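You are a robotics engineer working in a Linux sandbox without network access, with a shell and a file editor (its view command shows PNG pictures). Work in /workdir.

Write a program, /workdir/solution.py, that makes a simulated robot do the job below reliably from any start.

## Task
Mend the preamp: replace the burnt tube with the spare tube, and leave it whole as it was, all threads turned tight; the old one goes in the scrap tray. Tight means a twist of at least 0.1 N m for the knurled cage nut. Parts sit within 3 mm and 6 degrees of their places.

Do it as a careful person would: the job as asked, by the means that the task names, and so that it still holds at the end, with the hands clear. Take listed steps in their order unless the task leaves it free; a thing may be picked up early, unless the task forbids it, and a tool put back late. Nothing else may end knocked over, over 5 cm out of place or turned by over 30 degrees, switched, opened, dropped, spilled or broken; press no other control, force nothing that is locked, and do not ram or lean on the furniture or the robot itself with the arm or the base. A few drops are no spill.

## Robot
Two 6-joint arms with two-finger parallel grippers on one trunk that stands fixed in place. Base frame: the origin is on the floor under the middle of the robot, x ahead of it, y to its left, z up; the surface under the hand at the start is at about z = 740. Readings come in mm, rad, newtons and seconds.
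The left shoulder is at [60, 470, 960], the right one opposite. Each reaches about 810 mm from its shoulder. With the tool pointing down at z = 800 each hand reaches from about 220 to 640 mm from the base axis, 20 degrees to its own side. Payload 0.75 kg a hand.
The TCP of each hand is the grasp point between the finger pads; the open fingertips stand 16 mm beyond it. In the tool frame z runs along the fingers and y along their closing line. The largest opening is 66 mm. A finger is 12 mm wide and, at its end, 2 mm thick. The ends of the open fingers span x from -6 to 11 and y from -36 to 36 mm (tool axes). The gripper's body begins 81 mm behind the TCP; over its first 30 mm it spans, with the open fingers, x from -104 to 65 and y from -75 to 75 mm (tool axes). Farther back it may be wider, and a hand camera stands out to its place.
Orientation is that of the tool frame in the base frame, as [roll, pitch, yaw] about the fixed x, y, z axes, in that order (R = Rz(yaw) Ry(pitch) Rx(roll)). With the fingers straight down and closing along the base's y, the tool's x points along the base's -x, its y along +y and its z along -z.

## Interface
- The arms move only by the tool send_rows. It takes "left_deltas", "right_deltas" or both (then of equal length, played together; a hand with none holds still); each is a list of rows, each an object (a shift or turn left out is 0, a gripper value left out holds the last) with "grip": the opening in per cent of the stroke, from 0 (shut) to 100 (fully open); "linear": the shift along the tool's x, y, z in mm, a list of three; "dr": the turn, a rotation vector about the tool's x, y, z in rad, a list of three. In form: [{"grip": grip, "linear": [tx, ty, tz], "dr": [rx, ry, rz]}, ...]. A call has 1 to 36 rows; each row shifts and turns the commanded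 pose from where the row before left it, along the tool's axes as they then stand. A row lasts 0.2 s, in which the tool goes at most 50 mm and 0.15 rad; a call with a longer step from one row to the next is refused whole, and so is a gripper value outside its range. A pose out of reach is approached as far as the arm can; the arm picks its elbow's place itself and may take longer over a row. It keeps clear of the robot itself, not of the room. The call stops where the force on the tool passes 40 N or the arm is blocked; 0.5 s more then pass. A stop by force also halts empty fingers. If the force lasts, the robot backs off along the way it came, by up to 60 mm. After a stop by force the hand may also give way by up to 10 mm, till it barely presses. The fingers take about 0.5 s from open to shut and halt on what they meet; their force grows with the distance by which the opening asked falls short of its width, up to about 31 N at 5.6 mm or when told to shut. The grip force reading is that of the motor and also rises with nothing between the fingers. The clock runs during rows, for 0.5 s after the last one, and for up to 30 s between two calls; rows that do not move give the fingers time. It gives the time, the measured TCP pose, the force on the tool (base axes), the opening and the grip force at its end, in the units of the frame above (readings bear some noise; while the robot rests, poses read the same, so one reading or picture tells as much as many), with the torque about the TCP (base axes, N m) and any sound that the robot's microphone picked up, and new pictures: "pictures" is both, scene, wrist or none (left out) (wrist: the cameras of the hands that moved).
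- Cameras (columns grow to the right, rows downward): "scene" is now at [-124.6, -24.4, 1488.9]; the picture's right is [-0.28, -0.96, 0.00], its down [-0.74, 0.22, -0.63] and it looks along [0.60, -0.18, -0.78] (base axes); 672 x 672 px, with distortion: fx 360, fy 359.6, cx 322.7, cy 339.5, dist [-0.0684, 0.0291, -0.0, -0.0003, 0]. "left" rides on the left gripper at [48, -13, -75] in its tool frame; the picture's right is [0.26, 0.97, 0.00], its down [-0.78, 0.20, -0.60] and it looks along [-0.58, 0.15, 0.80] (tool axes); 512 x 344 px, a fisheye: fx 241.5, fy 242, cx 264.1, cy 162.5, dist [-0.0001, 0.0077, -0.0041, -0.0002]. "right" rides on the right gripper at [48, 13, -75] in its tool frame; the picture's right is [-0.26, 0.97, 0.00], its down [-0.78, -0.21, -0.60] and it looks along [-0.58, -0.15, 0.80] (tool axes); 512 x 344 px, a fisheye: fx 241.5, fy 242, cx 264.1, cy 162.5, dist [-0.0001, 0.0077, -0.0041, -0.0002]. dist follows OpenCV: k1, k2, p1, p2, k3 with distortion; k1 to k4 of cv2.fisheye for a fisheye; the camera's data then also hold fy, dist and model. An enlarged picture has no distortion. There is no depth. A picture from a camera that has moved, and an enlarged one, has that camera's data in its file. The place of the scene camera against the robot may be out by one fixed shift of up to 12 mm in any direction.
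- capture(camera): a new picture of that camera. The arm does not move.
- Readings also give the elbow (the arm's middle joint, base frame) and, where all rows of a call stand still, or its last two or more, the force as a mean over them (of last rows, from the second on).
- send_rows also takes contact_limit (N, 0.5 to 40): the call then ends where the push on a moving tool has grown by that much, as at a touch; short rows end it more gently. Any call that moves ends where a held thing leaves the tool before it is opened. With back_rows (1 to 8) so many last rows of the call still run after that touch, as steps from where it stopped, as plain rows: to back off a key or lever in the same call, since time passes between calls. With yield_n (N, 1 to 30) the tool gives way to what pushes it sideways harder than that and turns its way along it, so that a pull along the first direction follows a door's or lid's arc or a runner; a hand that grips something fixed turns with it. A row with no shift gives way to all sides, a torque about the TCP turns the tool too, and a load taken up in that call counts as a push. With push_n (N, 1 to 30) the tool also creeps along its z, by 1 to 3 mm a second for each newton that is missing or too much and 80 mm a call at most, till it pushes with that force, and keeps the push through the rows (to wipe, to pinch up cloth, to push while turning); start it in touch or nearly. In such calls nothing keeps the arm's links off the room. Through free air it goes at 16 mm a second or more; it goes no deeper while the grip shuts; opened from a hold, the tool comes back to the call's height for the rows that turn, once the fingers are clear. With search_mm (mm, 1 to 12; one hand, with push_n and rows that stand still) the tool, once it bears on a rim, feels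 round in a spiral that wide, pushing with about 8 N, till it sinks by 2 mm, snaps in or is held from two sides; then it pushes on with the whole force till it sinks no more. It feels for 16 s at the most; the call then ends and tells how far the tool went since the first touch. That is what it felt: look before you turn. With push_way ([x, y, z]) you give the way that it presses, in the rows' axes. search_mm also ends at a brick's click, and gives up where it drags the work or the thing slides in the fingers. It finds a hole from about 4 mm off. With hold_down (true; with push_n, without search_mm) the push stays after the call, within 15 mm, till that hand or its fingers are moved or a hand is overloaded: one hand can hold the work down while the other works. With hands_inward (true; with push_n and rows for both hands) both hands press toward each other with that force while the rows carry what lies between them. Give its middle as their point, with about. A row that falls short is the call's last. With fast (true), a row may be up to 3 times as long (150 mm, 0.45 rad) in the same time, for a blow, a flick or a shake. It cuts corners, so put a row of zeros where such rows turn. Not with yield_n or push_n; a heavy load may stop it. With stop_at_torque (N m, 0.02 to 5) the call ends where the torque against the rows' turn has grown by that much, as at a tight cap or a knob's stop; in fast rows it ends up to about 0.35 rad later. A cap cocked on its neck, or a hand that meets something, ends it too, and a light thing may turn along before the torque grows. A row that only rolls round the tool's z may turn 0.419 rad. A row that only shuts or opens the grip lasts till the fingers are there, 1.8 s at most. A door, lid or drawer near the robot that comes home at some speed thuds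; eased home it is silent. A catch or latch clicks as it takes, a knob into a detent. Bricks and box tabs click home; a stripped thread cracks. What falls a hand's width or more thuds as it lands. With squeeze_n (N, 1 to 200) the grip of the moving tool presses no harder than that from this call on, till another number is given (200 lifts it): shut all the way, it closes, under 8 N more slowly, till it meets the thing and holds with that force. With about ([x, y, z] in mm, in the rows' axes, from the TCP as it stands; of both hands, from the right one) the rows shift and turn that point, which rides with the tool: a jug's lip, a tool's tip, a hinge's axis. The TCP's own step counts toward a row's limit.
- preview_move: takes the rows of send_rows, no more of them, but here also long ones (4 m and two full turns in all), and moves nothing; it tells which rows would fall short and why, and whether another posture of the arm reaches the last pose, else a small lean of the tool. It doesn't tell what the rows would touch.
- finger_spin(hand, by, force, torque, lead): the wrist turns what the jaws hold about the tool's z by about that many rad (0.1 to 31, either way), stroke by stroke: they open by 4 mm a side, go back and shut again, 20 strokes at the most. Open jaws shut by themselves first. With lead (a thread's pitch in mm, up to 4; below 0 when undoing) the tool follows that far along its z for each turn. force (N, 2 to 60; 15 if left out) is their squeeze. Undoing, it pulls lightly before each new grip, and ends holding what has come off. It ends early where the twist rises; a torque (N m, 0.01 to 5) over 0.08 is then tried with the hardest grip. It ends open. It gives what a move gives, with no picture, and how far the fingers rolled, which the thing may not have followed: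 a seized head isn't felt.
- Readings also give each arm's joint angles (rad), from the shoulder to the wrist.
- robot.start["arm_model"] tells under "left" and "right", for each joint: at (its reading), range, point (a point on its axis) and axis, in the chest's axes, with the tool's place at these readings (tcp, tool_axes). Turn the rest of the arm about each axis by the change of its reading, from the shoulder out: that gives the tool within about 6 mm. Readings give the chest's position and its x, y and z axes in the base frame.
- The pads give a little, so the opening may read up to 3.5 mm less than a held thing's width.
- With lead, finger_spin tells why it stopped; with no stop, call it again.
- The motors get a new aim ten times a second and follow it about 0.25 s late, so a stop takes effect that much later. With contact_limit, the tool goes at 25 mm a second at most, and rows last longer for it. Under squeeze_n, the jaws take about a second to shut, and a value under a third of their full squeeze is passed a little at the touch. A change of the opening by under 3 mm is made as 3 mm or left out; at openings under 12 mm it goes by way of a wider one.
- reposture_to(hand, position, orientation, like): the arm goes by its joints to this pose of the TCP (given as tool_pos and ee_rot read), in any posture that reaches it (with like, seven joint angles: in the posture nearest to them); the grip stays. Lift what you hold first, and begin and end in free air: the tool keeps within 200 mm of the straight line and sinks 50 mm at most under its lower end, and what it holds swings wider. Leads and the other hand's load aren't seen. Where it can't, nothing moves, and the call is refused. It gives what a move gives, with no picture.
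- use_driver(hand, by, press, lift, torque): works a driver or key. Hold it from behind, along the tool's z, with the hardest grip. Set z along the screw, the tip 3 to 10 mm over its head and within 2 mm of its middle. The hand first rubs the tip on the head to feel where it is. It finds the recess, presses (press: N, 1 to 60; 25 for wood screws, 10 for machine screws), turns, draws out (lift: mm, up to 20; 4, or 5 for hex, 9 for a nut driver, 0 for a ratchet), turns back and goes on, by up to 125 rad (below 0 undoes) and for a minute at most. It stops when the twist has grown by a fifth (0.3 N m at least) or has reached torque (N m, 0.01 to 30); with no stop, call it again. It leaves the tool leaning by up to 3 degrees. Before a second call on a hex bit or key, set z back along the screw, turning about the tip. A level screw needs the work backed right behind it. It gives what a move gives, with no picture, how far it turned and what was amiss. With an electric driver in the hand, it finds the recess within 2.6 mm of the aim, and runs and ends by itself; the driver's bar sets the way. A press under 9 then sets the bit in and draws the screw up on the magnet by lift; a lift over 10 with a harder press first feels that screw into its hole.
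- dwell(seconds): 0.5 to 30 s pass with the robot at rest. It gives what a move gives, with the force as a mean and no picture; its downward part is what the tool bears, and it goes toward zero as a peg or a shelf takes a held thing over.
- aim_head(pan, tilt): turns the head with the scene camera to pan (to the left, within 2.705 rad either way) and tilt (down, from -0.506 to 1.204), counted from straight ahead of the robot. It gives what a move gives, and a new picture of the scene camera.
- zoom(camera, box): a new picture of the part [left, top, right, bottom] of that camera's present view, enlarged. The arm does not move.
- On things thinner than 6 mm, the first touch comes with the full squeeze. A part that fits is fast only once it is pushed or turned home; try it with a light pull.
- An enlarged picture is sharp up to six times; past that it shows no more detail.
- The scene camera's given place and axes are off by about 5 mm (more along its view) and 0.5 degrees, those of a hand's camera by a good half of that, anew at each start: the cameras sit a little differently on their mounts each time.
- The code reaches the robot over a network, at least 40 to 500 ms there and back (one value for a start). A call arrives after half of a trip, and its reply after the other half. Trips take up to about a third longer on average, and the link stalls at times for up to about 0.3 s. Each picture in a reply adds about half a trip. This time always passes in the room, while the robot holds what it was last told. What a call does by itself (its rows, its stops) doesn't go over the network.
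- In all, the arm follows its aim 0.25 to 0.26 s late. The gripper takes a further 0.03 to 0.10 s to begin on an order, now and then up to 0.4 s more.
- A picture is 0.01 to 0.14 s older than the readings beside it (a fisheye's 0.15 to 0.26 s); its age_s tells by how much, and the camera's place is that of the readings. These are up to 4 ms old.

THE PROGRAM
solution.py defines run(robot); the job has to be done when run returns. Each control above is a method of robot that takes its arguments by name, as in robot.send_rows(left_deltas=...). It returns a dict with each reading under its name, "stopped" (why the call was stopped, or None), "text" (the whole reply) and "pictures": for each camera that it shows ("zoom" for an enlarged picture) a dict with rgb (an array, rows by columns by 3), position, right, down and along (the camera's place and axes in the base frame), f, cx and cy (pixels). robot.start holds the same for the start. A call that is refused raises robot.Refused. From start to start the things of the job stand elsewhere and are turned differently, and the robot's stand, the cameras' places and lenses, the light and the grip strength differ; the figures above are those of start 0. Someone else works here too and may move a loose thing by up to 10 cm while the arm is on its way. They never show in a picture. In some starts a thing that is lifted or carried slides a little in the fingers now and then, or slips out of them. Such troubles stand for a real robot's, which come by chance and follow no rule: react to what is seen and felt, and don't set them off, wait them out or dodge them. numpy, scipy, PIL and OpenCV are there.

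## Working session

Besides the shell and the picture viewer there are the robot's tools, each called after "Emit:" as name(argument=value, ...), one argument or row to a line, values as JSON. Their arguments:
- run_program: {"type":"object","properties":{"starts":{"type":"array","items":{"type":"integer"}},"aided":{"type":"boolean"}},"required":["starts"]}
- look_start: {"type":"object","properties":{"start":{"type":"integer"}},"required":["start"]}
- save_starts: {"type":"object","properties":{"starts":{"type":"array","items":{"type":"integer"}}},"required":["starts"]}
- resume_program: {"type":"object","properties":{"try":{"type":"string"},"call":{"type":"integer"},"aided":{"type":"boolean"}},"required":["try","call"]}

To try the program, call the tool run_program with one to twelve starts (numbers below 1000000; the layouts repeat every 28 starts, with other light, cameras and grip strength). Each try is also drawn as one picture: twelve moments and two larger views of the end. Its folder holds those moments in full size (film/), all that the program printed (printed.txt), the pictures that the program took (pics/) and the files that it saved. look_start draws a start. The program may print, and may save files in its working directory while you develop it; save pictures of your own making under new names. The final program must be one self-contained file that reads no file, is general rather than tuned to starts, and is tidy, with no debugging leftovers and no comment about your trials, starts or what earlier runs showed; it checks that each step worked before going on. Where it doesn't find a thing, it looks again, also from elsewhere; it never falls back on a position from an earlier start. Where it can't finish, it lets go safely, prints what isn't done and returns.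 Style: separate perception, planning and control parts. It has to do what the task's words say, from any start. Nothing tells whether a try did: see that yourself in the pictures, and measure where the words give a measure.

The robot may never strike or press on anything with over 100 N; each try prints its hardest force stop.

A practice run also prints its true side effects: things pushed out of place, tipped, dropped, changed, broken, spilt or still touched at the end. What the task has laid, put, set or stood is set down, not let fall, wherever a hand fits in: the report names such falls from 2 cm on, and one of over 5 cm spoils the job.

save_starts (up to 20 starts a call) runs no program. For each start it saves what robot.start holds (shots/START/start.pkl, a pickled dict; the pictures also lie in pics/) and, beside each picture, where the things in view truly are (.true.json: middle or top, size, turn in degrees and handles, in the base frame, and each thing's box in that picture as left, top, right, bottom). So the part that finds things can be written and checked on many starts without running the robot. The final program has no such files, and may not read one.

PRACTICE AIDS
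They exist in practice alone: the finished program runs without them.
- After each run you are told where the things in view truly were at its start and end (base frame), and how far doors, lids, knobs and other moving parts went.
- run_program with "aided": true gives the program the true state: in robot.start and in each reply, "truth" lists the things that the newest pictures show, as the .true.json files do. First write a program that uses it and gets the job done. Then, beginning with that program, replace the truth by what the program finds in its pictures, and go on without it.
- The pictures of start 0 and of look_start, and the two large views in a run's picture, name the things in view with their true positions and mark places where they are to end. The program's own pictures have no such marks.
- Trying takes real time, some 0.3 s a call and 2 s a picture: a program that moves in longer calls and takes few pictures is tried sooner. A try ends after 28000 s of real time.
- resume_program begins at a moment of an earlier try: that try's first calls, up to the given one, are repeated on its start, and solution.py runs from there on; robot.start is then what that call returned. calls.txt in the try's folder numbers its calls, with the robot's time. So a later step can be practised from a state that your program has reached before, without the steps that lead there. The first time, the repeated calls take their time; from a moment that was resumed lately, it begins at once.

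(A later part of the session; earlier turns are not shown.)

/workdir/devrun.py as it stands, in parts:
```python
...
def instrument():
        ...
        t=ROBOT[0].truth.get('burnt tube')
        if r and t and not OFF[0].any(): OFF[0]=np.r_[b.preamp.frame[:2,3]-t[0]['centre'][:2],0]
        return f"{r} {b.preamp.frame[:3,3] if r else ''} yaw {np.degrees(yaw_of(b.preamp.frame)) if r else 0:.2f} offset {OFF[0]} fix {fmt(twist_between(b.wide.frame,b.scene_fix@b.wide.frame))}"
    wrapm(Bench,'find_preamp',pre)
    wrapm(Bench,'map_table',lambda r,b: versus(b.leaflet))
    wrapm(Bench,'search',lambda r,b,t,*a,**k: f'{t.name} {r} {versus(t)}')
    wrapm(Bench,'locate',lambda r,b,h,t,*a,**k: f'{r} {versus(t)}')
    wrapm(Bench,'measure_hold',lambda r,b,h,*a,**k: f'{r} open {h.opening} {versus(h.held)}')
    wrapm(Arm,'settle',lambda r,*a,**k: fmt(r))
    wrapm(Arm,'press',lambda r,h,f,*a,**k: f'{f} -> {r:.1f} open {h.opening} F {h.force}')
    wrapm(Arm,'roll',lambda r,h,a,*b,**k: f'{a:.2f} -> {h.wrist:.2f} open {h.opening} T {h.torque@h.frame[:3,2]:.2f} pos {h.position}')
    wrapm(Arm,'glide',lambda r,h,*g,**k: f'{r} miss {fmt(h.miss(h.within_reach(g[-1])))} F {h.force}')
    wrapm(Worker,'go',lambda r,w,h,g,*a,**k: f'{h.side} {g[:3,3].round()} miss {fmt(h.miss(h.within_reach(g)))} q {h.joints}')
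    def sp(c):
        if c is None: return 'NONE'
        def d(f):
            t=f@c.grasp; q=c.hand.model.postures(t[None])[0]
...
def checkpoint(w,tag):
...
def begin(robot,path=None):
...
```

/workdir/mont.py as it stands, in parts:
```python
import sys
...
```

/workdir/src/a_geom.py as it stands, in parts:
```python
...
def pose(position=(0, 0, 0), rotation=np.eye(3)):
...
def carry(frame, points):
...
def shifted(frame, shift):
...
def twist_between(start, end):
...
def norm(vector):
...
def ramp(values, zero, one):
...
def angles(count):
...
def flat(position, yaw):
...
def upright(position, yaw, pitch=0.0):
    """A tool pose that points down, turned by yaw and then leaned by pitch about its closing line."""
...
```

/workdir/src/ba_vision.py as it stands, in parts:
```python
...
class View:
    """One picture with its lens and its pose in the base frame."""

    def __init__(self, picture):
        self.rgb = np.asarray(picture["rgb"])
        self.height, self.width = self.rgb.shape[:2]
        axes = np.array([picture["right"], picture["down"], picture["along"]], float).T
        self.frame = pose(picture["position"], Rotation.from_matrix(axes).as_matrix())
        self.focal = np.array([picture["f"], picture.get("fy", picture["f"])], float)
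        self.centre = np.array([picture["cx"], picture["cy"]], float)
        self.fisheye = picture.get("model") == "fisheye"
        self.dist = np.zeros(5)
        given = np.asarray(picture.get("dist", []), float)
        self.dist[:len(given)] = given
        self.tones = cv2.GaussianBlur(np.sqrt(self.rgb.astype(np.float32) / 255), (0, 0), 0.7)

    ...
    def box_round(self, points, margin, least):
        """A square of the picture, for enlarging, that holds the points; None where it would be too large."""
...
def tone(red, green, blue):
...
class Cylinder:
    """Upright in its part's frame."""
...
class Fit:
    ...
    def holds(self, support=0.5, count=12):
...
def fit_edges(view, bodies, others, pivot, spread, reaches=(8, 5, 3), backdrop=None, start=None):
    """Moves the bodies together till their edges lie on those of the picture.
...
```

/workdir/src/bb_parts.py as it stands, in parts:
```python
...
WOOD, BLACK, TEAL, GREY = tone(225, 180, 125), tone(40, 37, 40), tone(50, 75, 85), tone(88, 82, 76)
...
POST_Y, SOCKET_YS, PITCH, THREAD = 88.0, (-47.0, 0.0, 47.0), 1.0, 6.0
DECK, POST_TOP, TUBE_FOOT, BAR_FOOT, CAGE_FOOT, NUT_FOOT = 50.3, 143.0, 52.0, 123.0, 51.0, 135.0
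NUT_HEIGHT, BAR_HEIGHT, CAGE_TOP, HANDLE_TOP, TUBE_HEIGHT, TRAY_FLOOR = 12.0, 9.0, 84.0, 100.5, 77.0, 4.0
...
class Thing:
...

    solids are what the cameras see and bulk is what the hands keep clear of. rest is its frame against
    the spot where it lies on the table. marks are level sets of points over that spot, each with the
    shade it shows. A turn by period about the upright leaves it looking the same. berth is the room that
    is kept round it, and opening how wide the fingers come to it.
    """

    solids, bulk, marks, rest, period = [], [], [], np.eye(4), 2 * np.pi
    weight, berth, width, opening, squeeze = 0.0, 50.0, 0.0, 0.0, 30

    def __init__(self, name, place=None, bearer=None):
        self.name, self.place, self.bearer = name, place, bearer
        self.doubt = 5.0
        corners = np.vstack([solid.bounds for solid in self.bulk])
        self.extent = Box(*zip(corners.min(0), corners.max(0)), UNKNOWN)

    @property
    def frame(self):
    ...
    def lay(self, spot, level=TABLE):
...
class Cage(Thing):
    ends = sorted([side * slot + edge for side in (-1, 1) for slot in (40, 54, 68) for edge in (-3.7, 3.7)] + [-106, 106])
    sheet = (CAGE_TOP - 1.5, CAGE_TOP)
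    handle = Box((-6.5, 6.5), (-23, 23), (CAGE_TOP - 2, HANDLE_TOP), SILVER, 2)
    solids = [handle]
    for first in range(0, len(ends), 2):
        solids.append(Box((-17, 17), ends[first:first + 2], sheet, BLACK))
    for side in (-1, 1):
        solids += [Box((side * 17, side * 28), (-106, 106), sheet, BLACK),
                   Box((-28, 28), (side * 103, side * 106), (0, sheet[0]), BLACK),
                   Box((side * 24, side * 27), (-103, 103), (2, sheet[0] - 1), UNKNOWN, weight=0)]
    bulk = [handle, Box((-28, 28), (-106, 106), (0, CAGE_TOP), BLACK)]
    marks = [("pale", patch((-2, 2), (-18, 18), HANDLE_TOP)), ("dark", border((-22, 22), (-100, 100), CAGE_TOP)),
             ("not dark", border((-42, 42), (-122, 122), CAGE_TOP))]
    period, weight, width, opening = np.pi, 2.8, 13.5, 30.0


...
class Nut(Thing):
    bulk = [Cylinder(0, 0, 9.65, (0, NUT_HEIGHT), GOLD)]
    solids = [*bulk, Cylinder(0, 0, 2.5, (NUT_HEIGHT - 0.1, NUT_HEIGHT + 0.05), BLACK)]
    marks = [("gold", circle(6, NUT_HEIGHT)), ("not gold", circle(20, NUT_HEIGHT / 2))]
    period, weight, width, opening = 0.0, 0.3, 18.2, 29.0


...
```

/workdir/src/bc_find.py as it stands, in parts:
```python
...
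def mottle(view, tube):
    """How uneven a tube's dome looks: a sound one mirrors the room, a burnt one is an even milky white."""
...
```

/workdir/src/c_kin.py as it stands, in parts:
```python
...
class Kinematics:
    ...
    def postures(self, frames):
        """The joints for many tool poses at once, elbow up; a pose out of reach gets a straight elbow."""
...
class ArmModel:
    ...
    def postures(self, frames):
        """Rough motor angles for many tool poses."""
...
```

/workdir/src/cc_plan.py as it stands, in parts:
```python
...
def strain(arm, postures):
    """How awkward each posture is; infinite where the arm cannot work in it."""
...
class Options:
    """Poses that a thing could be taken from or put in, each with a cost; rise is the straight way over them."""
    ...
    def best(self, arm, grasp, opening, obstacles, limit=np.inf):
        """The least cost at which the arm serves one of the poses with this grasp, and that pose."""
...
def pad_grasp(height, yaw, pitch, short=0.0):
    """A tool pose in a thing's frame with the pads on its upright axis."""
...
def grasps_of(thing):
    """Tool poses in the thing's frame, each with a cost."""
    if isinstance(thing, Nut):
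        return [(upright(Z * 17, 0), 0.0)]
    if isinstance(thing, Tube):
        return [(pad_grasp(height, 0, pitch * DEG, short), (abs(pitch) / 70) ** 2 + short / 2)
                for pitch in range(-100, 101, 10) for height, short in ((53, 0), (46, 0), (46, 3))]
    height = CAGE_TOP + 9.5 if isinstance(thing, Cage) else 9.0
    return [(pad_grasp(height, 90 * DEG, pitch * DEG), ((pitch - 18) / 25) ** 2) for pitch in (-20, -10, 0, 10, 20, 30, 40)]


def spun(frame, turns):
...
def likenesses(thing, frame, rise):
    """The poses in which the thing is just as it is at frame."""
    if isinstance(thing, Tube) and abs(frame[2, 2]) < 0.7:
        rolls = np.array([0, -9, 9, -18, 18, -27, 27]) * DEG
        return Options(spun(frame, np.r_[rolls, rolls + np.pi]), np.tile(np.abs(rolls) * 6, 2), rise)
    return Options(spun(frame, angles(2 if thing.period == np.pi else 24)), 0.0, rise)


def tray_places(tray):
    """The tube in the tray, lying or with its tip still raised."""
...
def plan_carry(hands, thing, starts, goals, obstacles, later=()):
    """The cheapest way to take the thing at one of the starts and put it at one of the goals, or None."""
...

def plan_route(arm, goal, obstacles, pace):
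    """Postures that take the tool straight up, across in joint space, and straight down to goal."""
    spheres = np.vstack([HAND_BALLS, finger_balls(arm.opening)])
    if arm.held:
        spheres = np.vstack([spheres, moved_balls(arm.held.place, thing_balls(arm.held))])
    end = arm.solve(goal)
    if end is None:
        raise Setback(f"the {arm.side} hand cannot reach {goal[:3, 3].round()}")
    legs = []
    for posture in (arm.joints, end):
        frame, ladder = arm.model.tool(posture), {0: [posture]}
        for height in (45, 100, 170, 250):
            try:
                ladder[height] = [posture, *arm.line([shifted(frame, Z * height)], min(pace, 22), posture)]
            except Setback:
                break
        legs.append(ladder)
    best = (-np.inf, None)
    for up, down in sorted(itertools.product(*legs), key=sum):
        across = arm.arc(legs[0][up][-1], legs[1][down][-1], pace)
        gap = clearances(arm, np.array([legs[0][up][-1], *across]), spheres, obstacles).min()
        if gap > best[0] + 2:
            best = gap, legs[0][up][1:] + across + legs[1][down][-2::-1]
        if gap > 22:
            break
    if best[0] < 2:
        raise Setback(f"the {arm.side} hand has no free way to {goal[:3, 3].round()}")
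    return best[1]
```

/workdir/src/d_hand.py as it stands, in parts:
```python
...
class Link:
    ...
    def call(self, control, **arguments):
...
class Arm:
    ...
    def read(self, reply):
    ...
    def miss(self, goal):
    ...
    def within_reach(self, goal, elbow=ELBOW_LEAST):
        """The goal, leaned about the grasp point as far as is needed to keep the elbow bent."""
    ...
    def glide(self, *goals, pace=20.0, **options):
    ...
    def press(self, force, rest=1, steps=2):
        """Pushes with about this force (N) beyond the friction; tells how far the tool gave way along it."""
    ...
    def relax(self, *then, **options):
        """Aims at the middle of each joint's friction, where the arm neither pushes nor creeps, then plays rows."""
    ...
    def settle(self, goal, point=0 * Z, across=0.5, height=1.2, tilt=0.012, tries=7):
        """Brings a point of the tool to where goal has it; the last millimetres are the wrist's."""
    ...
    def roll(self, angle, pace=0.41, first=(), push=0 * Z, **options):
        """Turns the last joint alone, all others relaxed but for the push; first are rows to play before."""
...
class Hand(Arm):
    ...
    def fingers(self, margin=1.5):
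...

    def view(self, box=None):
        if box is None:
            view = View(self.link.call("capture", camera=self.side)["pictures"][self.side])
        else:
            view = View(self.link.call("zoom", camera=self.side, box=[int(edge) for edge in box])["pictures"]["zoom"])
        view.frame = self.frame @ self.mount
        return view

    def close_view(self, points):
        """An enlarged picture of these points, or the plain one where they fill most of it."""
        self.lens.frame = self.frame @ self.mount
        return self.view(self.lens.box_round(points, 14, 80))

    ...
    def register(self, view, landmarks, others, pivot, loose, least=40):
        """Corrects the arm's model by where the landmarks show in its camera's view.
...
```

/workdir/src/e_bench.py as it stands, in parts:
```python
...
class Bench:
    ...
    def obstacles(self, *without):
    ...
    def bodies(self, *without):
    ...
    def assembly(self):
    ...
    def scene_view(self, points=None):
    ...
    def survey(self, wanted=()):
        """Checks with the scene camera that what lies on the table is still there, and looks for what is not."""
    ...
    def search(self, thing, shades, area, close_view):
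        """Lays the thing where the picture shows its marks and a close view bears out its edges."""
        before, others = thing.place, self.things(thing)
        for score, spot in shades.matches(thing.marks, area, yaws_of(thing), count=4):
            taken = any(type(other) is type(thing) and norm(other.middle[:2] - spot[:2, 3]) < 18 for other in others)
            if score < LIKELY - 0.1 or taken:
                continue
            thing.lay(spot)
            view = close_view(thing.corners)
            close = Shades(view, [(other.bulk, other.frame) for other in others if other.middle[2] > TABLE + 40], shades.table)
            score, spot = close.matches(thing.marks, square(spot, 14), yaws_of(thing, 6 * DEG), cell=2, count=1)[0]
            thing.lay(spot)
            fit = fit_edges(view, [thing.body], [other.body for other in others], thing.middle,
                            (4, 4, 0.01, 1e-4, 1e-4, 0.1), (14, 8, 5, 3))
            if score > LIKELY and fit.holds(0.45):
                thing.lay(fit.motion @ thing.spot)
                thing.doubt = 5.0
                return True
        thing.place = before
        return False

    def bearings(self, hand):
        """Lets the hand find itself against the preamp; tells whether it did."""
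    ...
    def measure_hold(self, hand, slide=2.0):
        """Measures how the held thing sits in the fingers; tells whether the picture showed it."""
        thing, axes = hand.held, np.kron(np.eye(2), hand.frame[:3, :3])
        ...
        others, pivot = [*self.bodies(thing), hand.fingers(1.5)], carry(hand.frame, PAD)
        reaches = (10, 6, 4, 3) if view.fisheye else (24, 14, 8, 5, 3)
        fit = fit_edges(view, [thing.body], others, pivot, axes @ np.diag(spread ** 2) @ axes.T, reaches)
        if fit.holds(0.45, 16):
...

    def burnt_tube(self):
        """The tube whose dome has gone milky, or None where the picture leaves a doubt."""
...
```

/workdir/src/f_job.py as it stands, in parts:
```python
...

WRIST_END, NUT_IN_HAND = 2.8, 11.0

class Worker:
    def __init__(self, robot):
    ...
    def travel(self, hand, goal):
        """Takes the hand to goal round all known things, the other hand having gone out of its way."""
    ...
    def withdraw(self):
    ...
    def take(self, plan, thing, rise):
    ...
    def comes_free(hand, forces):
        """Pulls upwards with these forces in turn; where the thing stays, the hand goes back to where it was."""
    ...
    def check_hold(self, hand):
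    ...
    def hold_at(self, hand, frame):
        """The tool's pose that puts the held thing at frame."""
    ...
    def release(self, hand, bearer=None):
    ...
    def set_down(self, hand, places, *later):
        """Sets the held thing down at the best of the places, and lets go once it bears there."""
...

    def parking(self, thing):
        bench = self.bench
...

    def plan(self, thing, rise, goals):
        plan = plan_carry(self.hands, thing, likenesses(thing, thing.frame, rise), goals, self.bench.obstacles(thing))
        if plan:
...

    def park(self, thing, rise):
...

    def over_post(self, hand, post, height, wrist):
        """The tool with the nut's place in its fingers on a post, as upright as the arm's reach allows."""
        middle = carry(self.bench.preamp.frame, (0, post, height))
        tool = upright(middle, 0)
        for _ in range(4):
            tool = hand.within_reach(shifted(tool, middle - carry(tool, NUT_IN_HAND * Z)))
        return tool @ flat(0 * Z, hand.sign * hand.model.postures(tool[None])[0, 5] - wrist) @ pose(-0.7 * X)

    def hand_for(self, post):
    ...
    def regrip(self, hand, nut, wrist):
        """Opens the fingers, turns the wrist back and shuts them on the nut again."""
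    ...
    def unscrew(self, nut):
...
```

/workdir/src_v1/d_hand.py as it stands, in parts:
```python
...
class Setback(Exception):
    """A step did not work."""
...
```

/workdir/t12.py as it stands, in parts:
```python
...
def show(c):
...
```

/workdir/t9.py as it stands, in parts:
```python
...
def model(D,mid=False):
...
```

View /workdir/pics/m.png

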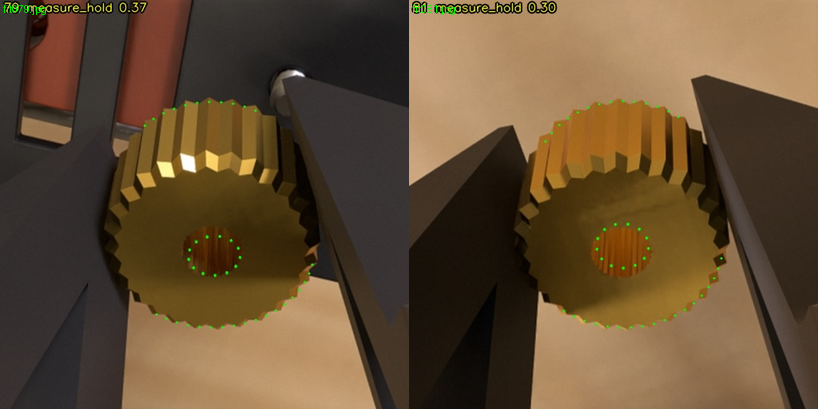

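```bash
cd /workdir; python - <<'E'
def sub(p,a,b,n=1):
    s=open(p).read(); assert a in s,(p,a); open(p,'w').write(s.replace(a,b))
# views: working resolution
sub('src/ba_vision.py','''    def __init__(self, picture):
        self.rgb = np.asarray(picture["rgb"])
        self.height, self.width = self.rgb.shape[:2]
''','''    def __init__(self, picture, finest=np.inf):
        """finest is the longest focal length (pixels) that is of use; a finer picture is scaled down to it."""
        scale = min(1.0, finest / picture["f"])
        self.rgb = cv2.resize(np.asarray(picture["rgb"]), None, fx=scale, fy=scale, interpolation=cv2.INTER_AREA)
        self.height, self.width = self.rgb.shape[:2]
''')
sub('src/ba_vision.py','''        self.focal = np.array([picture["f"], picture.get("fy", picture["f"])], float)
        self.centre = np.array([picture["cx"], picture["cy"]], float)
''','''        self.focal = scale * np.array([picture["f"], picture.get("fy", picture["f"])])
        self.centre = scale * (np.array([picture["cx"], picture["cy"]]) + 0.5) - 0.5
''')
sub('src/d_hand.py','''    def view(self, box=None):
        if box is None:
            view = View(self.link.call("capture", camera=self.side)["pictures"][self.side])
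        else:
            view = View(self.link.call("zoom", camera=self.side, box=[int(edge) for edge in box])["pictures"]["zoom"])
''','''    def view(self, box=None, finest=np.inf):
        if box is None:
            view = View(self.link.call("capture", camera=self.side)["pictures"][self.side])
        else:
            view = View(self.link.call("zoom", camera=self.side, box=list(box))["pictures"]["zoom"], finest)
''')
sub('src/d_hand.py','''        return self.view(self.lens.box_round(points, 14, 80))''','''        return self.view(self.lens.box_round(points, 24, 110), 4 * norm(points.mean(0) - self.lens.eye))''')
sub('src/bb_parts.py','''Cylinder(0, 0, 2.5, (NUT_HEIGHT - 0.1, NUT_HEIGHT + 0.05), BLACK)]''','''Cylinder(0, 0, 2.7, (NUT_HEIGHT - 0.1, NUT_HEIGHT + 0.05), tone(95, 50, 15))]''')
sub('src/e_bench.py','''        reaches = (10, 6, 4, 3) if view.fisheye else (24, 14, 8, 5, 3)
''','''        reaches = (14, 10, 6, 4, 3)
''')
# keep the way round of bar and cage
sub('src/cc_plan.py','''    return [(pad_grasp(height, 90 * DEG, pitch * DEG), ((pitch - 18) / 25) ** 2) for pitch in (-20, -10, 0, 10, 20, 30, 40)]''',
'''    return [(pad_grasp(height, yaw * DEG, pitch * DEG), ((pitch - 18) / 25) ** 2)
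            for yaw in (-90, 90) for pitch in (-20, -10, 0, 10, 20, 30, 40)]''')
sub('src/cc_plan.py','''    return Options(spun(frame, angles(2 if thing.period == np.pi else 24)), 0.0, rise)''','''    return Options([frame] if isinstance(thing, (Bar, Cage)) else spun(frame, angles(24)), 0.0, rise)''')
sub('src/cc_plan.py','''        return [(upright(Z * 17, 0), 0.0)]''','''        return [(upright(Z * 16, 0) @ pose(-0.5 * X), 0.0)]''')
sub('src/cc_plan.py','''def plan_route(''','''def relay_places(hands, thing, places, goals, obstacles):
    """The places, each dearer by what it costs to carry the thing on from there to one of the goals."""
    onward = np.full(len(places.frames), np.inf)
    for hand in hands:
        for grasp, cost in grasps_of(thing):
            cost += goals.best(hand, grasp, thing.opening, obstacles)[0]
            if np.isfinite(cost):
                tools = places.frames @ grasp
                steep = ramp(-tools[:, 2, 2], 0.75, 0.55) * 6
                strains = [strain(hand, hand.model.postures(shifted(tools, Z * height))) for height in (0, places.rise)]
                onward = np.minimum(onward, cost + steep + np.maximum(*strains))
    onward = np.repeat(onward.reshape(-1, 2).min(1), 2)
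    usable = np.isfinite(onward)
    return Options(places.frames[usable], (places.costs + 2 * onward)[usable])


def plan_route(''')
sub('src/e_bench.py','''                thing.lay(fit.motion @ thing.spot)
                thing.doubt = 5.0
''','''                thing.lay(fit.motion @ thing.spot)
                if thing.period == np.pi and before is not None and before[:3, 0] @ thing.frame[:3, 0] < 0:
                    thing.lay(thing.spot @ flat(0 * Z, np.pi))
                thing.doubt = 5.0
''')
sub('src/e_bench.py','''    def burnt_tube(self):''','''    def measure_seat(self, hand, part):
        """How far (mm, rad) a part that has been let go is from its place on the preamp; None where it does not show."""
        view, rest = hand.view(), [thing for thing in self.assembly() if thing is not part]
        others = [*self.bodies(*self.assembly()), hand.fingers(2.5)]
        pivot = carry(self.preamp.frame, Z * 90)
        hand.register(view, [thing.body for thing in rest], [*others, (part.bulk, part.frame)], pivot, 0.2)
        others += [thing.body for thing in rest]
        fit = fit_edges(view, [part.body], others, part.middle, (1.5, 1.5, 4, 0.03, 0.03, 0.02), (14, 10, 6, 4, 3))
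        return fit.twist if fit.holds(0.45, 16) else None

    def burnt_tube(self):''')
p='src/f_job.py'; s=open(p).read()
i=s.index('    def parking(self')
s=s[:i]+'''    def look(self, hand):
        """Measures the held thing against the fingers and the hand against the preamp."""
        self.check_hold(hand)
        return self.bench.bearings(hand)

    def seat(self, hand, places, entry, forces):
        """Lowers the held part into its place on the preamp; it begins to fit entry mm above that."""
        part, preamp = hand.held, self.bench.preamp
        _, goal = places.best(hand, inv(part.place), part.opening, self.bench.obstacles())
        if goal is None:
            raise Setback(f"the {part.name} cannot be put in as it is held")
        place = inv(preamp.frame) @ goal

        def tool(height):
            return self.hold_at(hand, shifted(preamp.frame @ place, Z * height))

        self.travel(hand, tool(places.rise))
        self.look(hand)
        if isinstance(part, Cage):
            hand.settle(tool(places.rise), across=1.0, height=3, tilt=0.012, tries=3)
        hand.glide(tool(entry + 6), pace=7)
        self.look(hand)
        hand.settle(tool(entry + 4), carry(part.place, Z * part.lead), across=0.5, height=2, tilt=0.008)
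        hand.glide(tool(0), pace=2.5, rest=1)
        for force in forces:
            hand.press(-force * Z)
            print('      height', -hand.miss(tool(0)))
        hand.relax({})
        self.look(hand)
        print('      SEAT', twist_between(preamp.frame @ place, part.frame))
        self.release(hand, preamp)
        part.place = place
        print('      SEAT after', self.bench.measure_seat(hand, part))

'''+s[i:]
s+='''
    def screw_on(self, nut, post):
        hand, preamp = self.hand_for(post), self.bench.preamp
        self.bench.survey([nut])
        plan = self.plan(nut, 45, likenesses(nut, nut.frame, 45), [hand])
        self.take(plan, nut, 30)

        def tool(foot):
            return self.over_post(hand, post, foot, WRIST_END, carry(nut.place, 0 * Z))

        self.travel(hand, tool(POST_TOP + 28))
        self.look(hand)
        hand.glide(tool(POST_TOP + 6), pace=7)
        self.look(hand)
        hand.settle(tool(POST_TOP + 3), carry(nut.place, 0 * Z), across=0.4, height=1.5, tilt=0.02)
        hand.glide(tool(NUT_FOOT + THREAD - 1), pace=2, rest=1)
        hand.press(-2 * Z)
        self.look(hand)
        print('      NUT', (inv(preamp.frame) @ nut.frame)[:3, 2:].T)
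        hand.roll(-WRIST_END - hand.wrist, pace=0.25, push=-2 * Z, stop_at_torque=0.2)
        self.look(hand)
        print('      NUT', (inv(preamp.frame) @ nut.frame)[:3, 2:].T)
        if self.comes_free(hand, (3, 4.5)):
            raise Setback("the thread did not take")
        hand.held, nut.bearer, nut.place = None, preamp, pose((0, post, NUT_FOOT + THREAD - 0.8))

    def tighten(self, hand, nut):
        for _ in range(10):
            self.regrip(hand, nut, WRIST_END)
            start, near = hand.wrist, nut.place[2, 3] < NUT_FOOT + 1.3
            whole = hand.roll(-WRIST_END - start, pace=0.12 if near else 0.41, stop_at_torque=0.2)
            nut.place[2, 3] = max(nut.place[2, 3] + PITCH * (hand.wrist - start) / (2 * np.pi), NUT_FOOT)
            print('      nut z', nut.place[2, 3])
            if not whole:
                break
'''
s=s.replace('''    def over_post(self, hand, post, height, wrist):
        """The tool with the nut's place in its fingers on a post, as upright as the arm's reach allows."""
        middle = carry(self.bench.preamp.frame, (0, post, height))
        tool = upright(middle, 0)
        for _ in range(4):
            tool = hand.within_reach(shifted(tool, middle - carry(tool, NUT_IN_HAND * Z)))
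        return tool @ flat(0 * Z, hand.sign * hand.model.postures(tool[None])[0, 5] - wrist) @ pose(-0.7 * X)
''','''    def over_post(self, hand, post, height, wrist, point=NUT_IN_HAND):
        """The tool with this point of it on a post and its last joint at wrist, as upright as its reach allows."""
        goal = carry(self.bench.preamp.frame, (0, post, height))
        tool = upright(goal, 0)
        for _ in range(4):
            tool = hand.within_reach(shifted(tool, goal - carry(tool, point)))
            tool = tool @ flat(0 * Z, hand.sign * hand.model.postures(tool[None])[0, 5] - wrist)
        return shifted(tool, goal - carry(tool, point))
''').replace("WRIST_END, NUT_IN_HAND = 2.8, 11.0","WRIST_END, NUT_IN_HAND = 2.8, np.array([0.7, 0, 11.0])").replace("NUT_IN_HAND * Z","NUT_IN_HAND")
s=s.replace('''    def plan(self, thing, rise, goals):
        plan = plan_carry(self.hands,''','''    def plan(self, thing, rise, goals, hands=None):
        plan = plan_carry(hands or self.hands,''')
open(p,'w').write(s)
sub('src/bb_parts.py','''    weight, berth, width, opening, squeeze = 0.0, 50.0, 0.0, 0.0, 30''','''    weight, berth, width, opening, squeeze, lead = 0.0, 50.0, 0.0, 0.0, 30, 0.0''')
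sub('src/bb_parts.py','''    period, weight, width, opening = np.pi, 2.8, 13.5, 30.0''','''    period, weight, width, opening, lead = np.pi, 2.8, 13.5, 30.0, CAGE_TOP''')
E
cat > solution.py <<'E'
import sys; sys.path.insert(0,'/workdir')
from devrun import *
def run(robot):
    robot,w=begin(robot,'022_start2/ck_rnut.pkl'); b=w.bench
    for nut in b.nuts[1:]: w.unscrew(nut); checkpoint(w,nut.name[0]+'nut')
    w.park(b.cage,105); checkpoint(w,'cage')
    w.park(b.bar,45); checkpoint(w,'bar')
    w.withdraw()
    v=b.scene_view(np.vstack([t.corners for t in b.tubes])); print([mottle(v,t) for t in b.tubes])
    checkpoint(w,'open')
    b.survey(); t=b.tubes[1]; places=tray_places(b.tray)
    plan=w.plan(t,45,places); w.take(plan,t,45); checkpoint(w,'pulled'); w.set_down(plan.hand,places); checkpoint(w,'scrapped')
E
sed -i "s/    wrapm(Arm,'settle'/    wrapm(Bench,'measure_seat',lambda r,b,h,p: f'{None if r is None else fmt(r)} {versus(p)}')\n    wrapm(Arm,'settle'/" devrun.py; python -c "import dev"
```

```text
(no output)
```

Emit:
resume_program(
  try="022_start2",
  call=85,
  aided=true,
)

```text
start 2: the program ran to its end; ended at 343 s after 108 calls; force stops 0; side effects: none; picture: runs/023_start2/film.png
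truly, at the start (base frame, mm): clamp bar middle [457.0, 60.0, 868.0], turned -90.0 degrees; tube cage middle [457.0, 60.0, 841.0], turned -90.0 degrees; left tube middle [457.0, 107.0, 830.0], turned -90.0 degrees; spare tube middle [441.0, 367.0, 754.0], turned 161.0 degrees; right tube middle [457.0, 13.0, 830.0], turned -90.0 degrees; knurled cage nut middle [457.0, 148.0, 881.0], turned -90.0 degrees; knurled cage nut middle [457.0, -28.0, 881.0], turned -90.0 degrees; burnt tube middle [457.0, 60.0, 830.0], turned -90.0 degrees; scrap tray top [490.0, -153.0, 744.0], turned -123.0 degrees; tube stand middle [424.0, 235.0, 749.0], turned -60.0 degrees; scrap tray middle [490.0, -153.0, 753.0], turned -123.0 degrees; tube preamp middle [495.0, 60.0, 811.0], turned -90.0 degrees
truly, at the end (base frame, mm): clamp bar middle [292.0, 253.0, 744.0], turned 91.0 degrees; tube cage middle [626.0, 512.0, 790.0], turned -29.0 degrees; left tube middle [457.0, 107.0, 830.0], turned -90.0 degrees; spare tube middle [441.0, 367.0, 754.0], turned 161.0 degrees; right tube middle [457.0, 13.0, 830.0], turned -90.0 degrees; knurled cage nut middle [322.0, 70.0, 746.0], turned -167.0 degrees; knurled cage nut middle [324.0, -81.0, 746.0], turned -122.0 degrees; burnt tube middle [493.0, -146.0, 758.0], turned 148.0 degrees; scrap tray top [490.0, -152.0, 744.0], turned -123.0 degrees; scrap tray middle [490.0, -152.0, 753.0], turned -123.0 degrees; tube preamp middle [495.0, 60.0, 811.0], turned -90.0 degrees; preamp leaflet middle [736.0, 49.0, 873.0], turned -103.0 degrees; tube stand middle [424.0, 235.0, 749.0], turned -60.0 degrees; purple t-shirt middle [492.0, 734.0, 766.0], its own corners (two of the hem, then the upper outer ends) [[510.0, 726.0, 741.0], [476.0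, 785.0, 741.0], [454.0, 821.0, 745.0], [558.0, 661.0, 741.0]], the middle of its top edge [492.0, 849.0, 741.0], 24% lying open
0 true [293.0, 249.0, 778.0]]
  #169 t304 glide True miss [-0.1 -0.8 -1.1] [ 0.4 -0.1 -0.2] F [ 2.4 -3.6  5.7]
  #170 t306 glide True miss [ 0.  -0.7 -5. ] [-0.  -0.1 -0.1] F [-10.6  13.   22.8]
  #172 t308 glide True miss [-1.   0.5 -0.5] [ 0.2  0.  -0. ] F [-1.2  1.6 -8.6]
CHECKPOINT bar call 172 t 308.3
  #173 t312 go left [ 250.  550. 1080.] miss [ 1.3  0.2 -1.4] [-0.5  0.4  0. ] q [-0.33 -0.46  1.95 -0.03  1.69 -0.39]
[0.5097245165762271, 0.10662159079803019, 0.5183423845974648]
CHECKPOINT open call 174 t 311.7
   fit#176 search n=155 s=0.84 [5.3 0.3 0. ] [-0.  -0.   0.8]
  #176 t312 search cage True [cage: est-true [ 2.8 -0.2  0.2] tilt 0.0/0 yaw 60.8/-29.0 true [626.0, 512.0, 790.0]]
   fit#177 search n=54 s=0.91 [3.4 1.4 0. ] [-0. -0.  0.]
  #177 t312 search right nut False [right nut: est-true [-1.4  1.3  0. ] tilt 0.0/0 yaw 59.6/-122.0 true [324.0, -81.0, 746.0]]
  #177 t312 plan r 3.0: [447.  69. 847.] lean 60 az 180 camup e0.9 r-1.1 -> [ 484. -155.  775.] lean 18 az -123 camdn e1.6 r0.3
  #179 t322 go right [447.  69. 902.] miss [-1.  -0.1  3.2] [-0.1 -0.6  0.3] q [ 1.15  0.98  0.85 -1.03  1.12 -1.56]
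   fit#180 register n=209 s=0.72 [-5.4  4.   0. ] [0.2 0.  1.7]
  #181 t323 glide True miss [-0.7  0.3  0.6] [ 0.2 -0.2  0.4] F [0.8 3.9 5.3]
   fit#182 register n=193 s=0.67 [ 2.  -2.2  0.6] [-0.4  0.1 -0.7]
  #183 t325 glide True miss [-0.7  0.3  0.5] [ 0.1 -0.3 -0.3] F [-10.4 -20.7   4.4]
  #183 t325 settle [-0.7  0.3  0.5] [ 0.1 -0.3 -0.3]
   #185 send_rows: None ['heard: pop']
  #185 t328 press [0. 0. 4.] -> 18.3 open 25.2 F [-0.2  1.  -8.2]
  #186 t330 glide True miss [ 0.3 -0.7 -4.1] [-0.5  0.6  0.1] F [ 9.6 24.5 -5.1]
   fit#187 measure_hold n=51 s=0.54 [-0.5 -0.2 -0.3] [-0.9  0.5 -0.2]
  #187 t330 measure_hold True open 25.2 [tube: est-true [-0.1  0.6  0.5] tilt 0.4/2 yaw 179.4/-89.0 true [456.0, 60.0, 879.0]]
CHECKPOINT pulled call 187 t 329.5
  #188 t338 go right [ 484. -155.  809.] miss [-1.2  0.9 -0.9] [ 0.1 -0.  -0.1] q [ 0.55  0.62  1.55  0.24  0.72 -0.56]
   fit#189 measure_hold n=53 s=0.50 [-0.4 -0.5 -0.4] [ 1.2 -0.8 -0. ]
  #189 t338 measure_hold True open 25.2 [tube: est-true [-0.6  0.4  1.6] tilt 79.3/79 yaw -123.3/146.0 true [495.0, -153.0, 798.0]]
  #190 t339 glide True miss [-0.9  1.2 -0.3] [-0.1  0.1  0.1] F [-11.   -8.2   3.7]
  #191 t341 glide True miss [-1.5 -0.1 -2.4] [-0.2  0.4 -0.3] F [-10.2  -6.8   8.7]
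  #193 t343 glide True miss [-0.7  0.7  0.6] [0.1 0.1 0.2] F [-1.4 -1.4 -8.1]
CHECKPOINT scrapped call 193 t 343.4
```

```bash
cd /workdir; grep -v "roll\|glide\|settle" runs/023_start2/printed.txt | cut -c1-190 | sed -n 5,62p
```

```text
  #121 t222 press [0. 0. 4.] -> 0.1 open 18.5 F [  2.5  -2.1 -16.1]
  #122 t223 press [0.  0.  5.5] -> 0.1 open 18.5 F [ 15.7 -13.4 -14.5]
  #128 t235 press [0. 0. 4.] -> 11.4 open 18.2 F [ 1.7 -2.3 -6.8]
   fit#130 measure_hold n=55 s=0.69 [-0.8  0.2 -2.3] [-1.9 -1.8  0.1]
  #130 t236 measure_hold True open 18.2 [left nut: est-true [-0.6  1.7 -1.5] tilt 4.2/3 yaw 124.3/15.0 true [458.0, 147.0, 924.0]]
  #131 t244 go left [319.  77. 791.] miss [ 1.6 -0.2  0.6] [ 0.1 -0.4 -0.1] q [ 1.    0.65  1.53 -0.02  0.96 -0.12]
   fit#132 measure_hold n=56 s=0.68 [ 0.6 -0.7 -0.9] [2.8 1.4 0. ]
  #132 t244 measure_hold True open 18.2 [left nut: est-true [ 0.4 -3.  -0.7] tilt 3.3/2 yaw -59.9/-169.0 true [320.0, 70.0, 780.0]]
CHECKPOINT lnut call 136 t 250.4
  #137 t250 plan l 2.7: [455.  75. 890.] lean 30 az 90 camup e1.3 r0.5 -> [615. 525. 839.] lean 30 az 150 camup e1.5 r0.5
  #139 t259 go left [455.  75. 945.] miss [ 0.8 -1.9  0.8] [-0.4 -0.1 -0.3] q [0.66 0.56 1.22 0.43 1.1  2.01]
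   fit#140 register n=546 s=0.75 [-2.1  2.5 -3.4] [ 0.6  0.7 -0.2]
   fit#142 register n=459 s=0.72 [-0.8 -0.7  0.8] [ 0.   0.1 -0.2]
   fit#147 measure_hold n=155 s=0.85 [ 0.2 -0.1  1.6] [-0.5  0.2  0.4]
  #147 t268 measure_hold True open 13.7 [cage: est-true [-0.4  2.2  0.9] tilt 0.7/1 yaw 0.3/-90.0 true [456.0, 57.0, 948.0]]
  #148 t274 go left [614. 525. 874.] miss [-2.3 -0.2 -3. ] [-0.3  0.4  0.2] q [-0.17  0.59  1.41  0.43  0.82  2.1 ]
   fit#149 measure_hold n=155 s=0.95 [0.  0.1 0.2] [0.1 0.  0. ]
  #149 t274 measure_hold True open 13.7 [cage: est-true [-3.8  3.1 -0.5] tilt 0.6/1 yaw 59.8/-30.0 true [628.0, 511.0, 829.0]]
CHECKPOINT cage call 153 t 279.9
   fit#155 search n=54 s=0.91 [3.4 1.4 0. ] [-0. -0.  0.]
  #155 t280 search right nut False [right nut: est-true [-1.4  1.3  0. ] tilt 0.0/0 yaw 59.6/-122.0 true [324.0, -81.0, 746.0]]
  #155 t280 plan l 1.2: [455.  74. 879.] lean 20 az 90 camup e1.1 r0.3 -> [290. 249. 756.] lean 20 az -90 camup e2.0 r-0.3
  #157 t285 go left [455.  74. 934.] miss [ 1.7 -1.9  3.2] [-0.  -0.3 -0.1] q [0.71 0.65 1.07 0.25 1.25 2.15]
   fit#158 register n=370 s=0.51 [-6.3 -3.   0.7] [-0.5  0.6 -0.2]
   fit#160 register n=332 s=0.73 [ 4.6  1.8 -0.5] [-0.  -0.2  0.4]
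   fit#166 measure_hold n=211 s=0.72 [0.1 0.3 0.8] [ 0.4 -0.6  0.1]
  #166 t294 measure_hold True open 23.2 [clamp bar: est-true [ 0.6  1.9 -0.9] tilt 0.7/1 yaw -0.1/-90.0 true [456.0, 60.0, 915.0]]
  #167 t302 go left [290. 250. 790.] miss [-1.5  2.2 -1.2] [ 0.3  0.1 -0.1] q [ 0.91  0.45  1.97 -0.3   1.05 -0.54]
   fit#168 measure_hold n=214 s=0.72 [ 0.  0. -0.] [-0.4  0.5 -0.1]
  #168 t302 measure_hold True open 23.2 [clamp bar: est-true [ 0.  -5.4  2.7] tilt 0.8/1 yaw 179.9/91.0 true [293.0, 249.0, 778.0]]
CHECKPOINT bar call 172 t 308.3
  #173 t312 go left [ 250.  550. 1080.] miss [ 1.3  0.2 -1.4] [-0.5  0.4  0. ] q [-0.33 -0.46  1.95 -0.03  1.69 -0.39]
[0.5097245165762271, 0.10662159079803019, 0.5183423845974648]
CHECKPOINT open call 174 t 311.7
   fit#176 search n=155 s=0.84 [5.3 0.3 0. ] [-0.  -0.   0.8]
  #176 t312 search cage True [cage: est-true [ 2.8 -0.2  0.2] tilt 0.0/0 yaw 60.8/-29.0 true [626.0, 512.0, 790.0]]
   fit#177 search n=54 s=0.91 [3.4 1.4 0. ] [-0. -0.  0.]
  #177 t312 search right nut False [right nut: est-true [-1.4  1.3  0. ] tilt 0.0/0 yaw 59.6/-122.0 true [324.0, -81.0, 746.0]]
  #177 t312 plan r 3.0: [447.  69. 847.] lean 60 az 180 camup e0.9 r-1.1 -> [ 484. -155.  775.] lean 18 az -123 camdn e1.6 r0.3
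  #179 t322 go right [447.  69. 902.] miss [-1.  -0.1  3.2] [-0.1 -0.6  0.3] q [ 1.15  0.98  0.85 -1.03  1.12 -1.56]
   fit#180 register n=209 s=0.72 [-5.4  4.   0. ] [0.2 0.  1.7]
   fit#182 register n=193 s=0.67 [ 2.  -2.2  0.6] [-0.4  0.1 -0.7]
   #185 send_rows: None ['heard: pop']
  #185 t328 press [0. 0. 4.] -> 18.3 open 25.2 F [-0.2  1.  -8.2]
   fit#187 measure_hold n=51 s=0.54 [-0.5 -0.2 -0.3] [-0.9  0.5 -0.2]
  #187 t330 measure_hold True open 25.2 [tube: est-true [-0.1  0.6  0.5] tilt 0.4/2 yaw 179.4/-89.0 true [456.0, 60.0, 879.0]]
CHECKPOINT pulled call 187 t 329.5
  #188 t338 go right [ 484. -155.  809.] miss [-1.2  0.9 -0.9] [ 0.1 -0.  -0.1] q [ 0.55  0.62  1.55  0.24  0.72 -0.56]
   fit#189 measure_hold n=53 s=0.50 [-0.4 -0.5 -0.4] [ 1.2 -0.8 -0. ]
  #189 t338 measure_hold True open 25.2 [tube: est-true [-0.6  0.4  1.6] tilt 79.3/79 yaw -123.3/146.0 true [495.0, -153.0, 798.0]]
CHECKPOINT scrapped call 193 t 343.4
```

View /workdir/runs/023_start2/film.png

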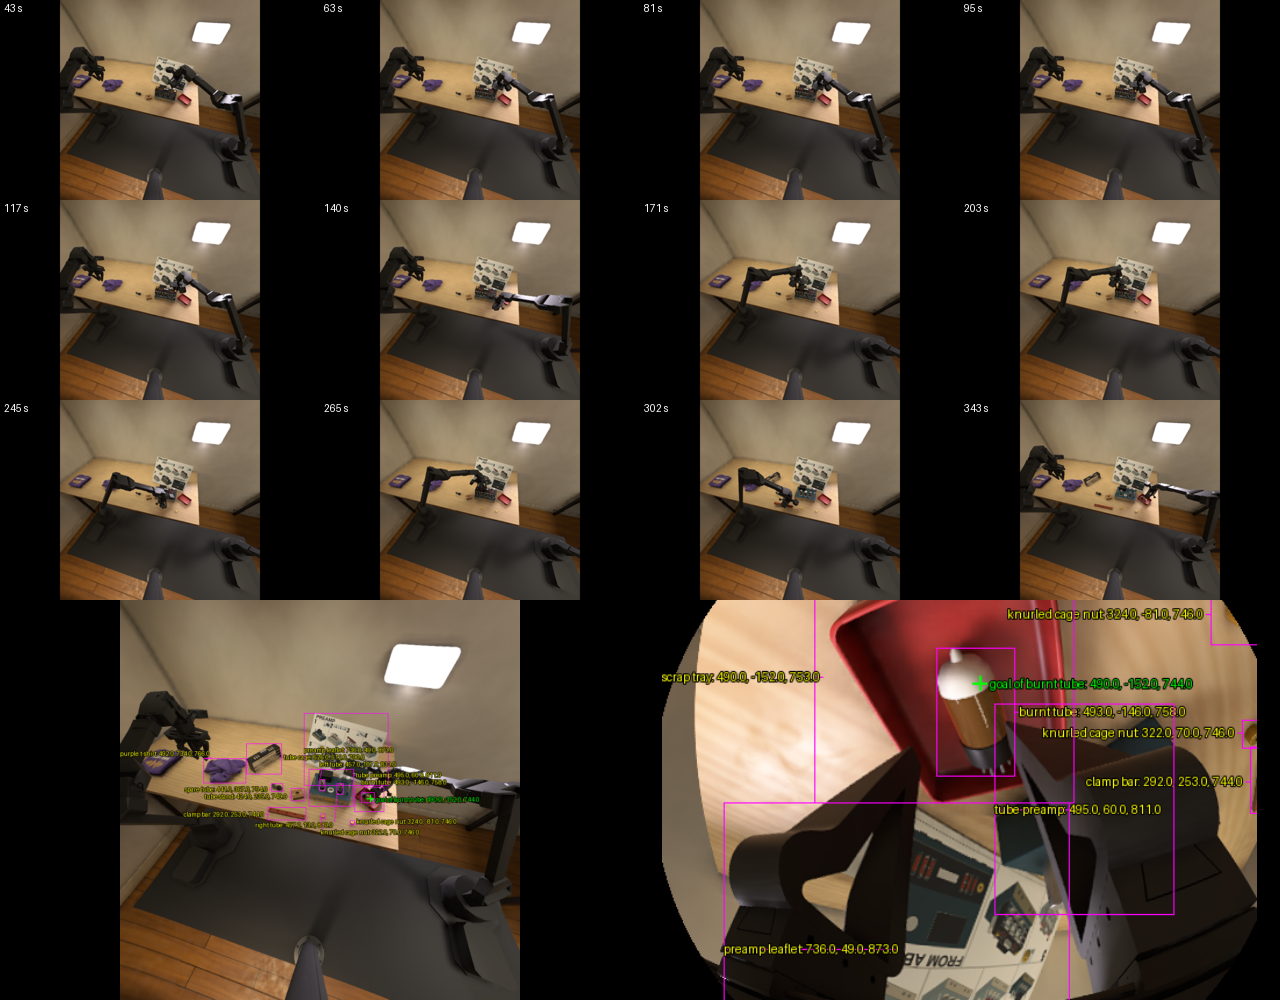

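```bash
cd /workdir; python mont.py 2 0.85 runs/023_start2/fit158.jpg runs/023_start2/fit160.jpg runs/023_start2/fit180.jpg runs/023_start2/fit177.jpg
```

```text
(no output)
```

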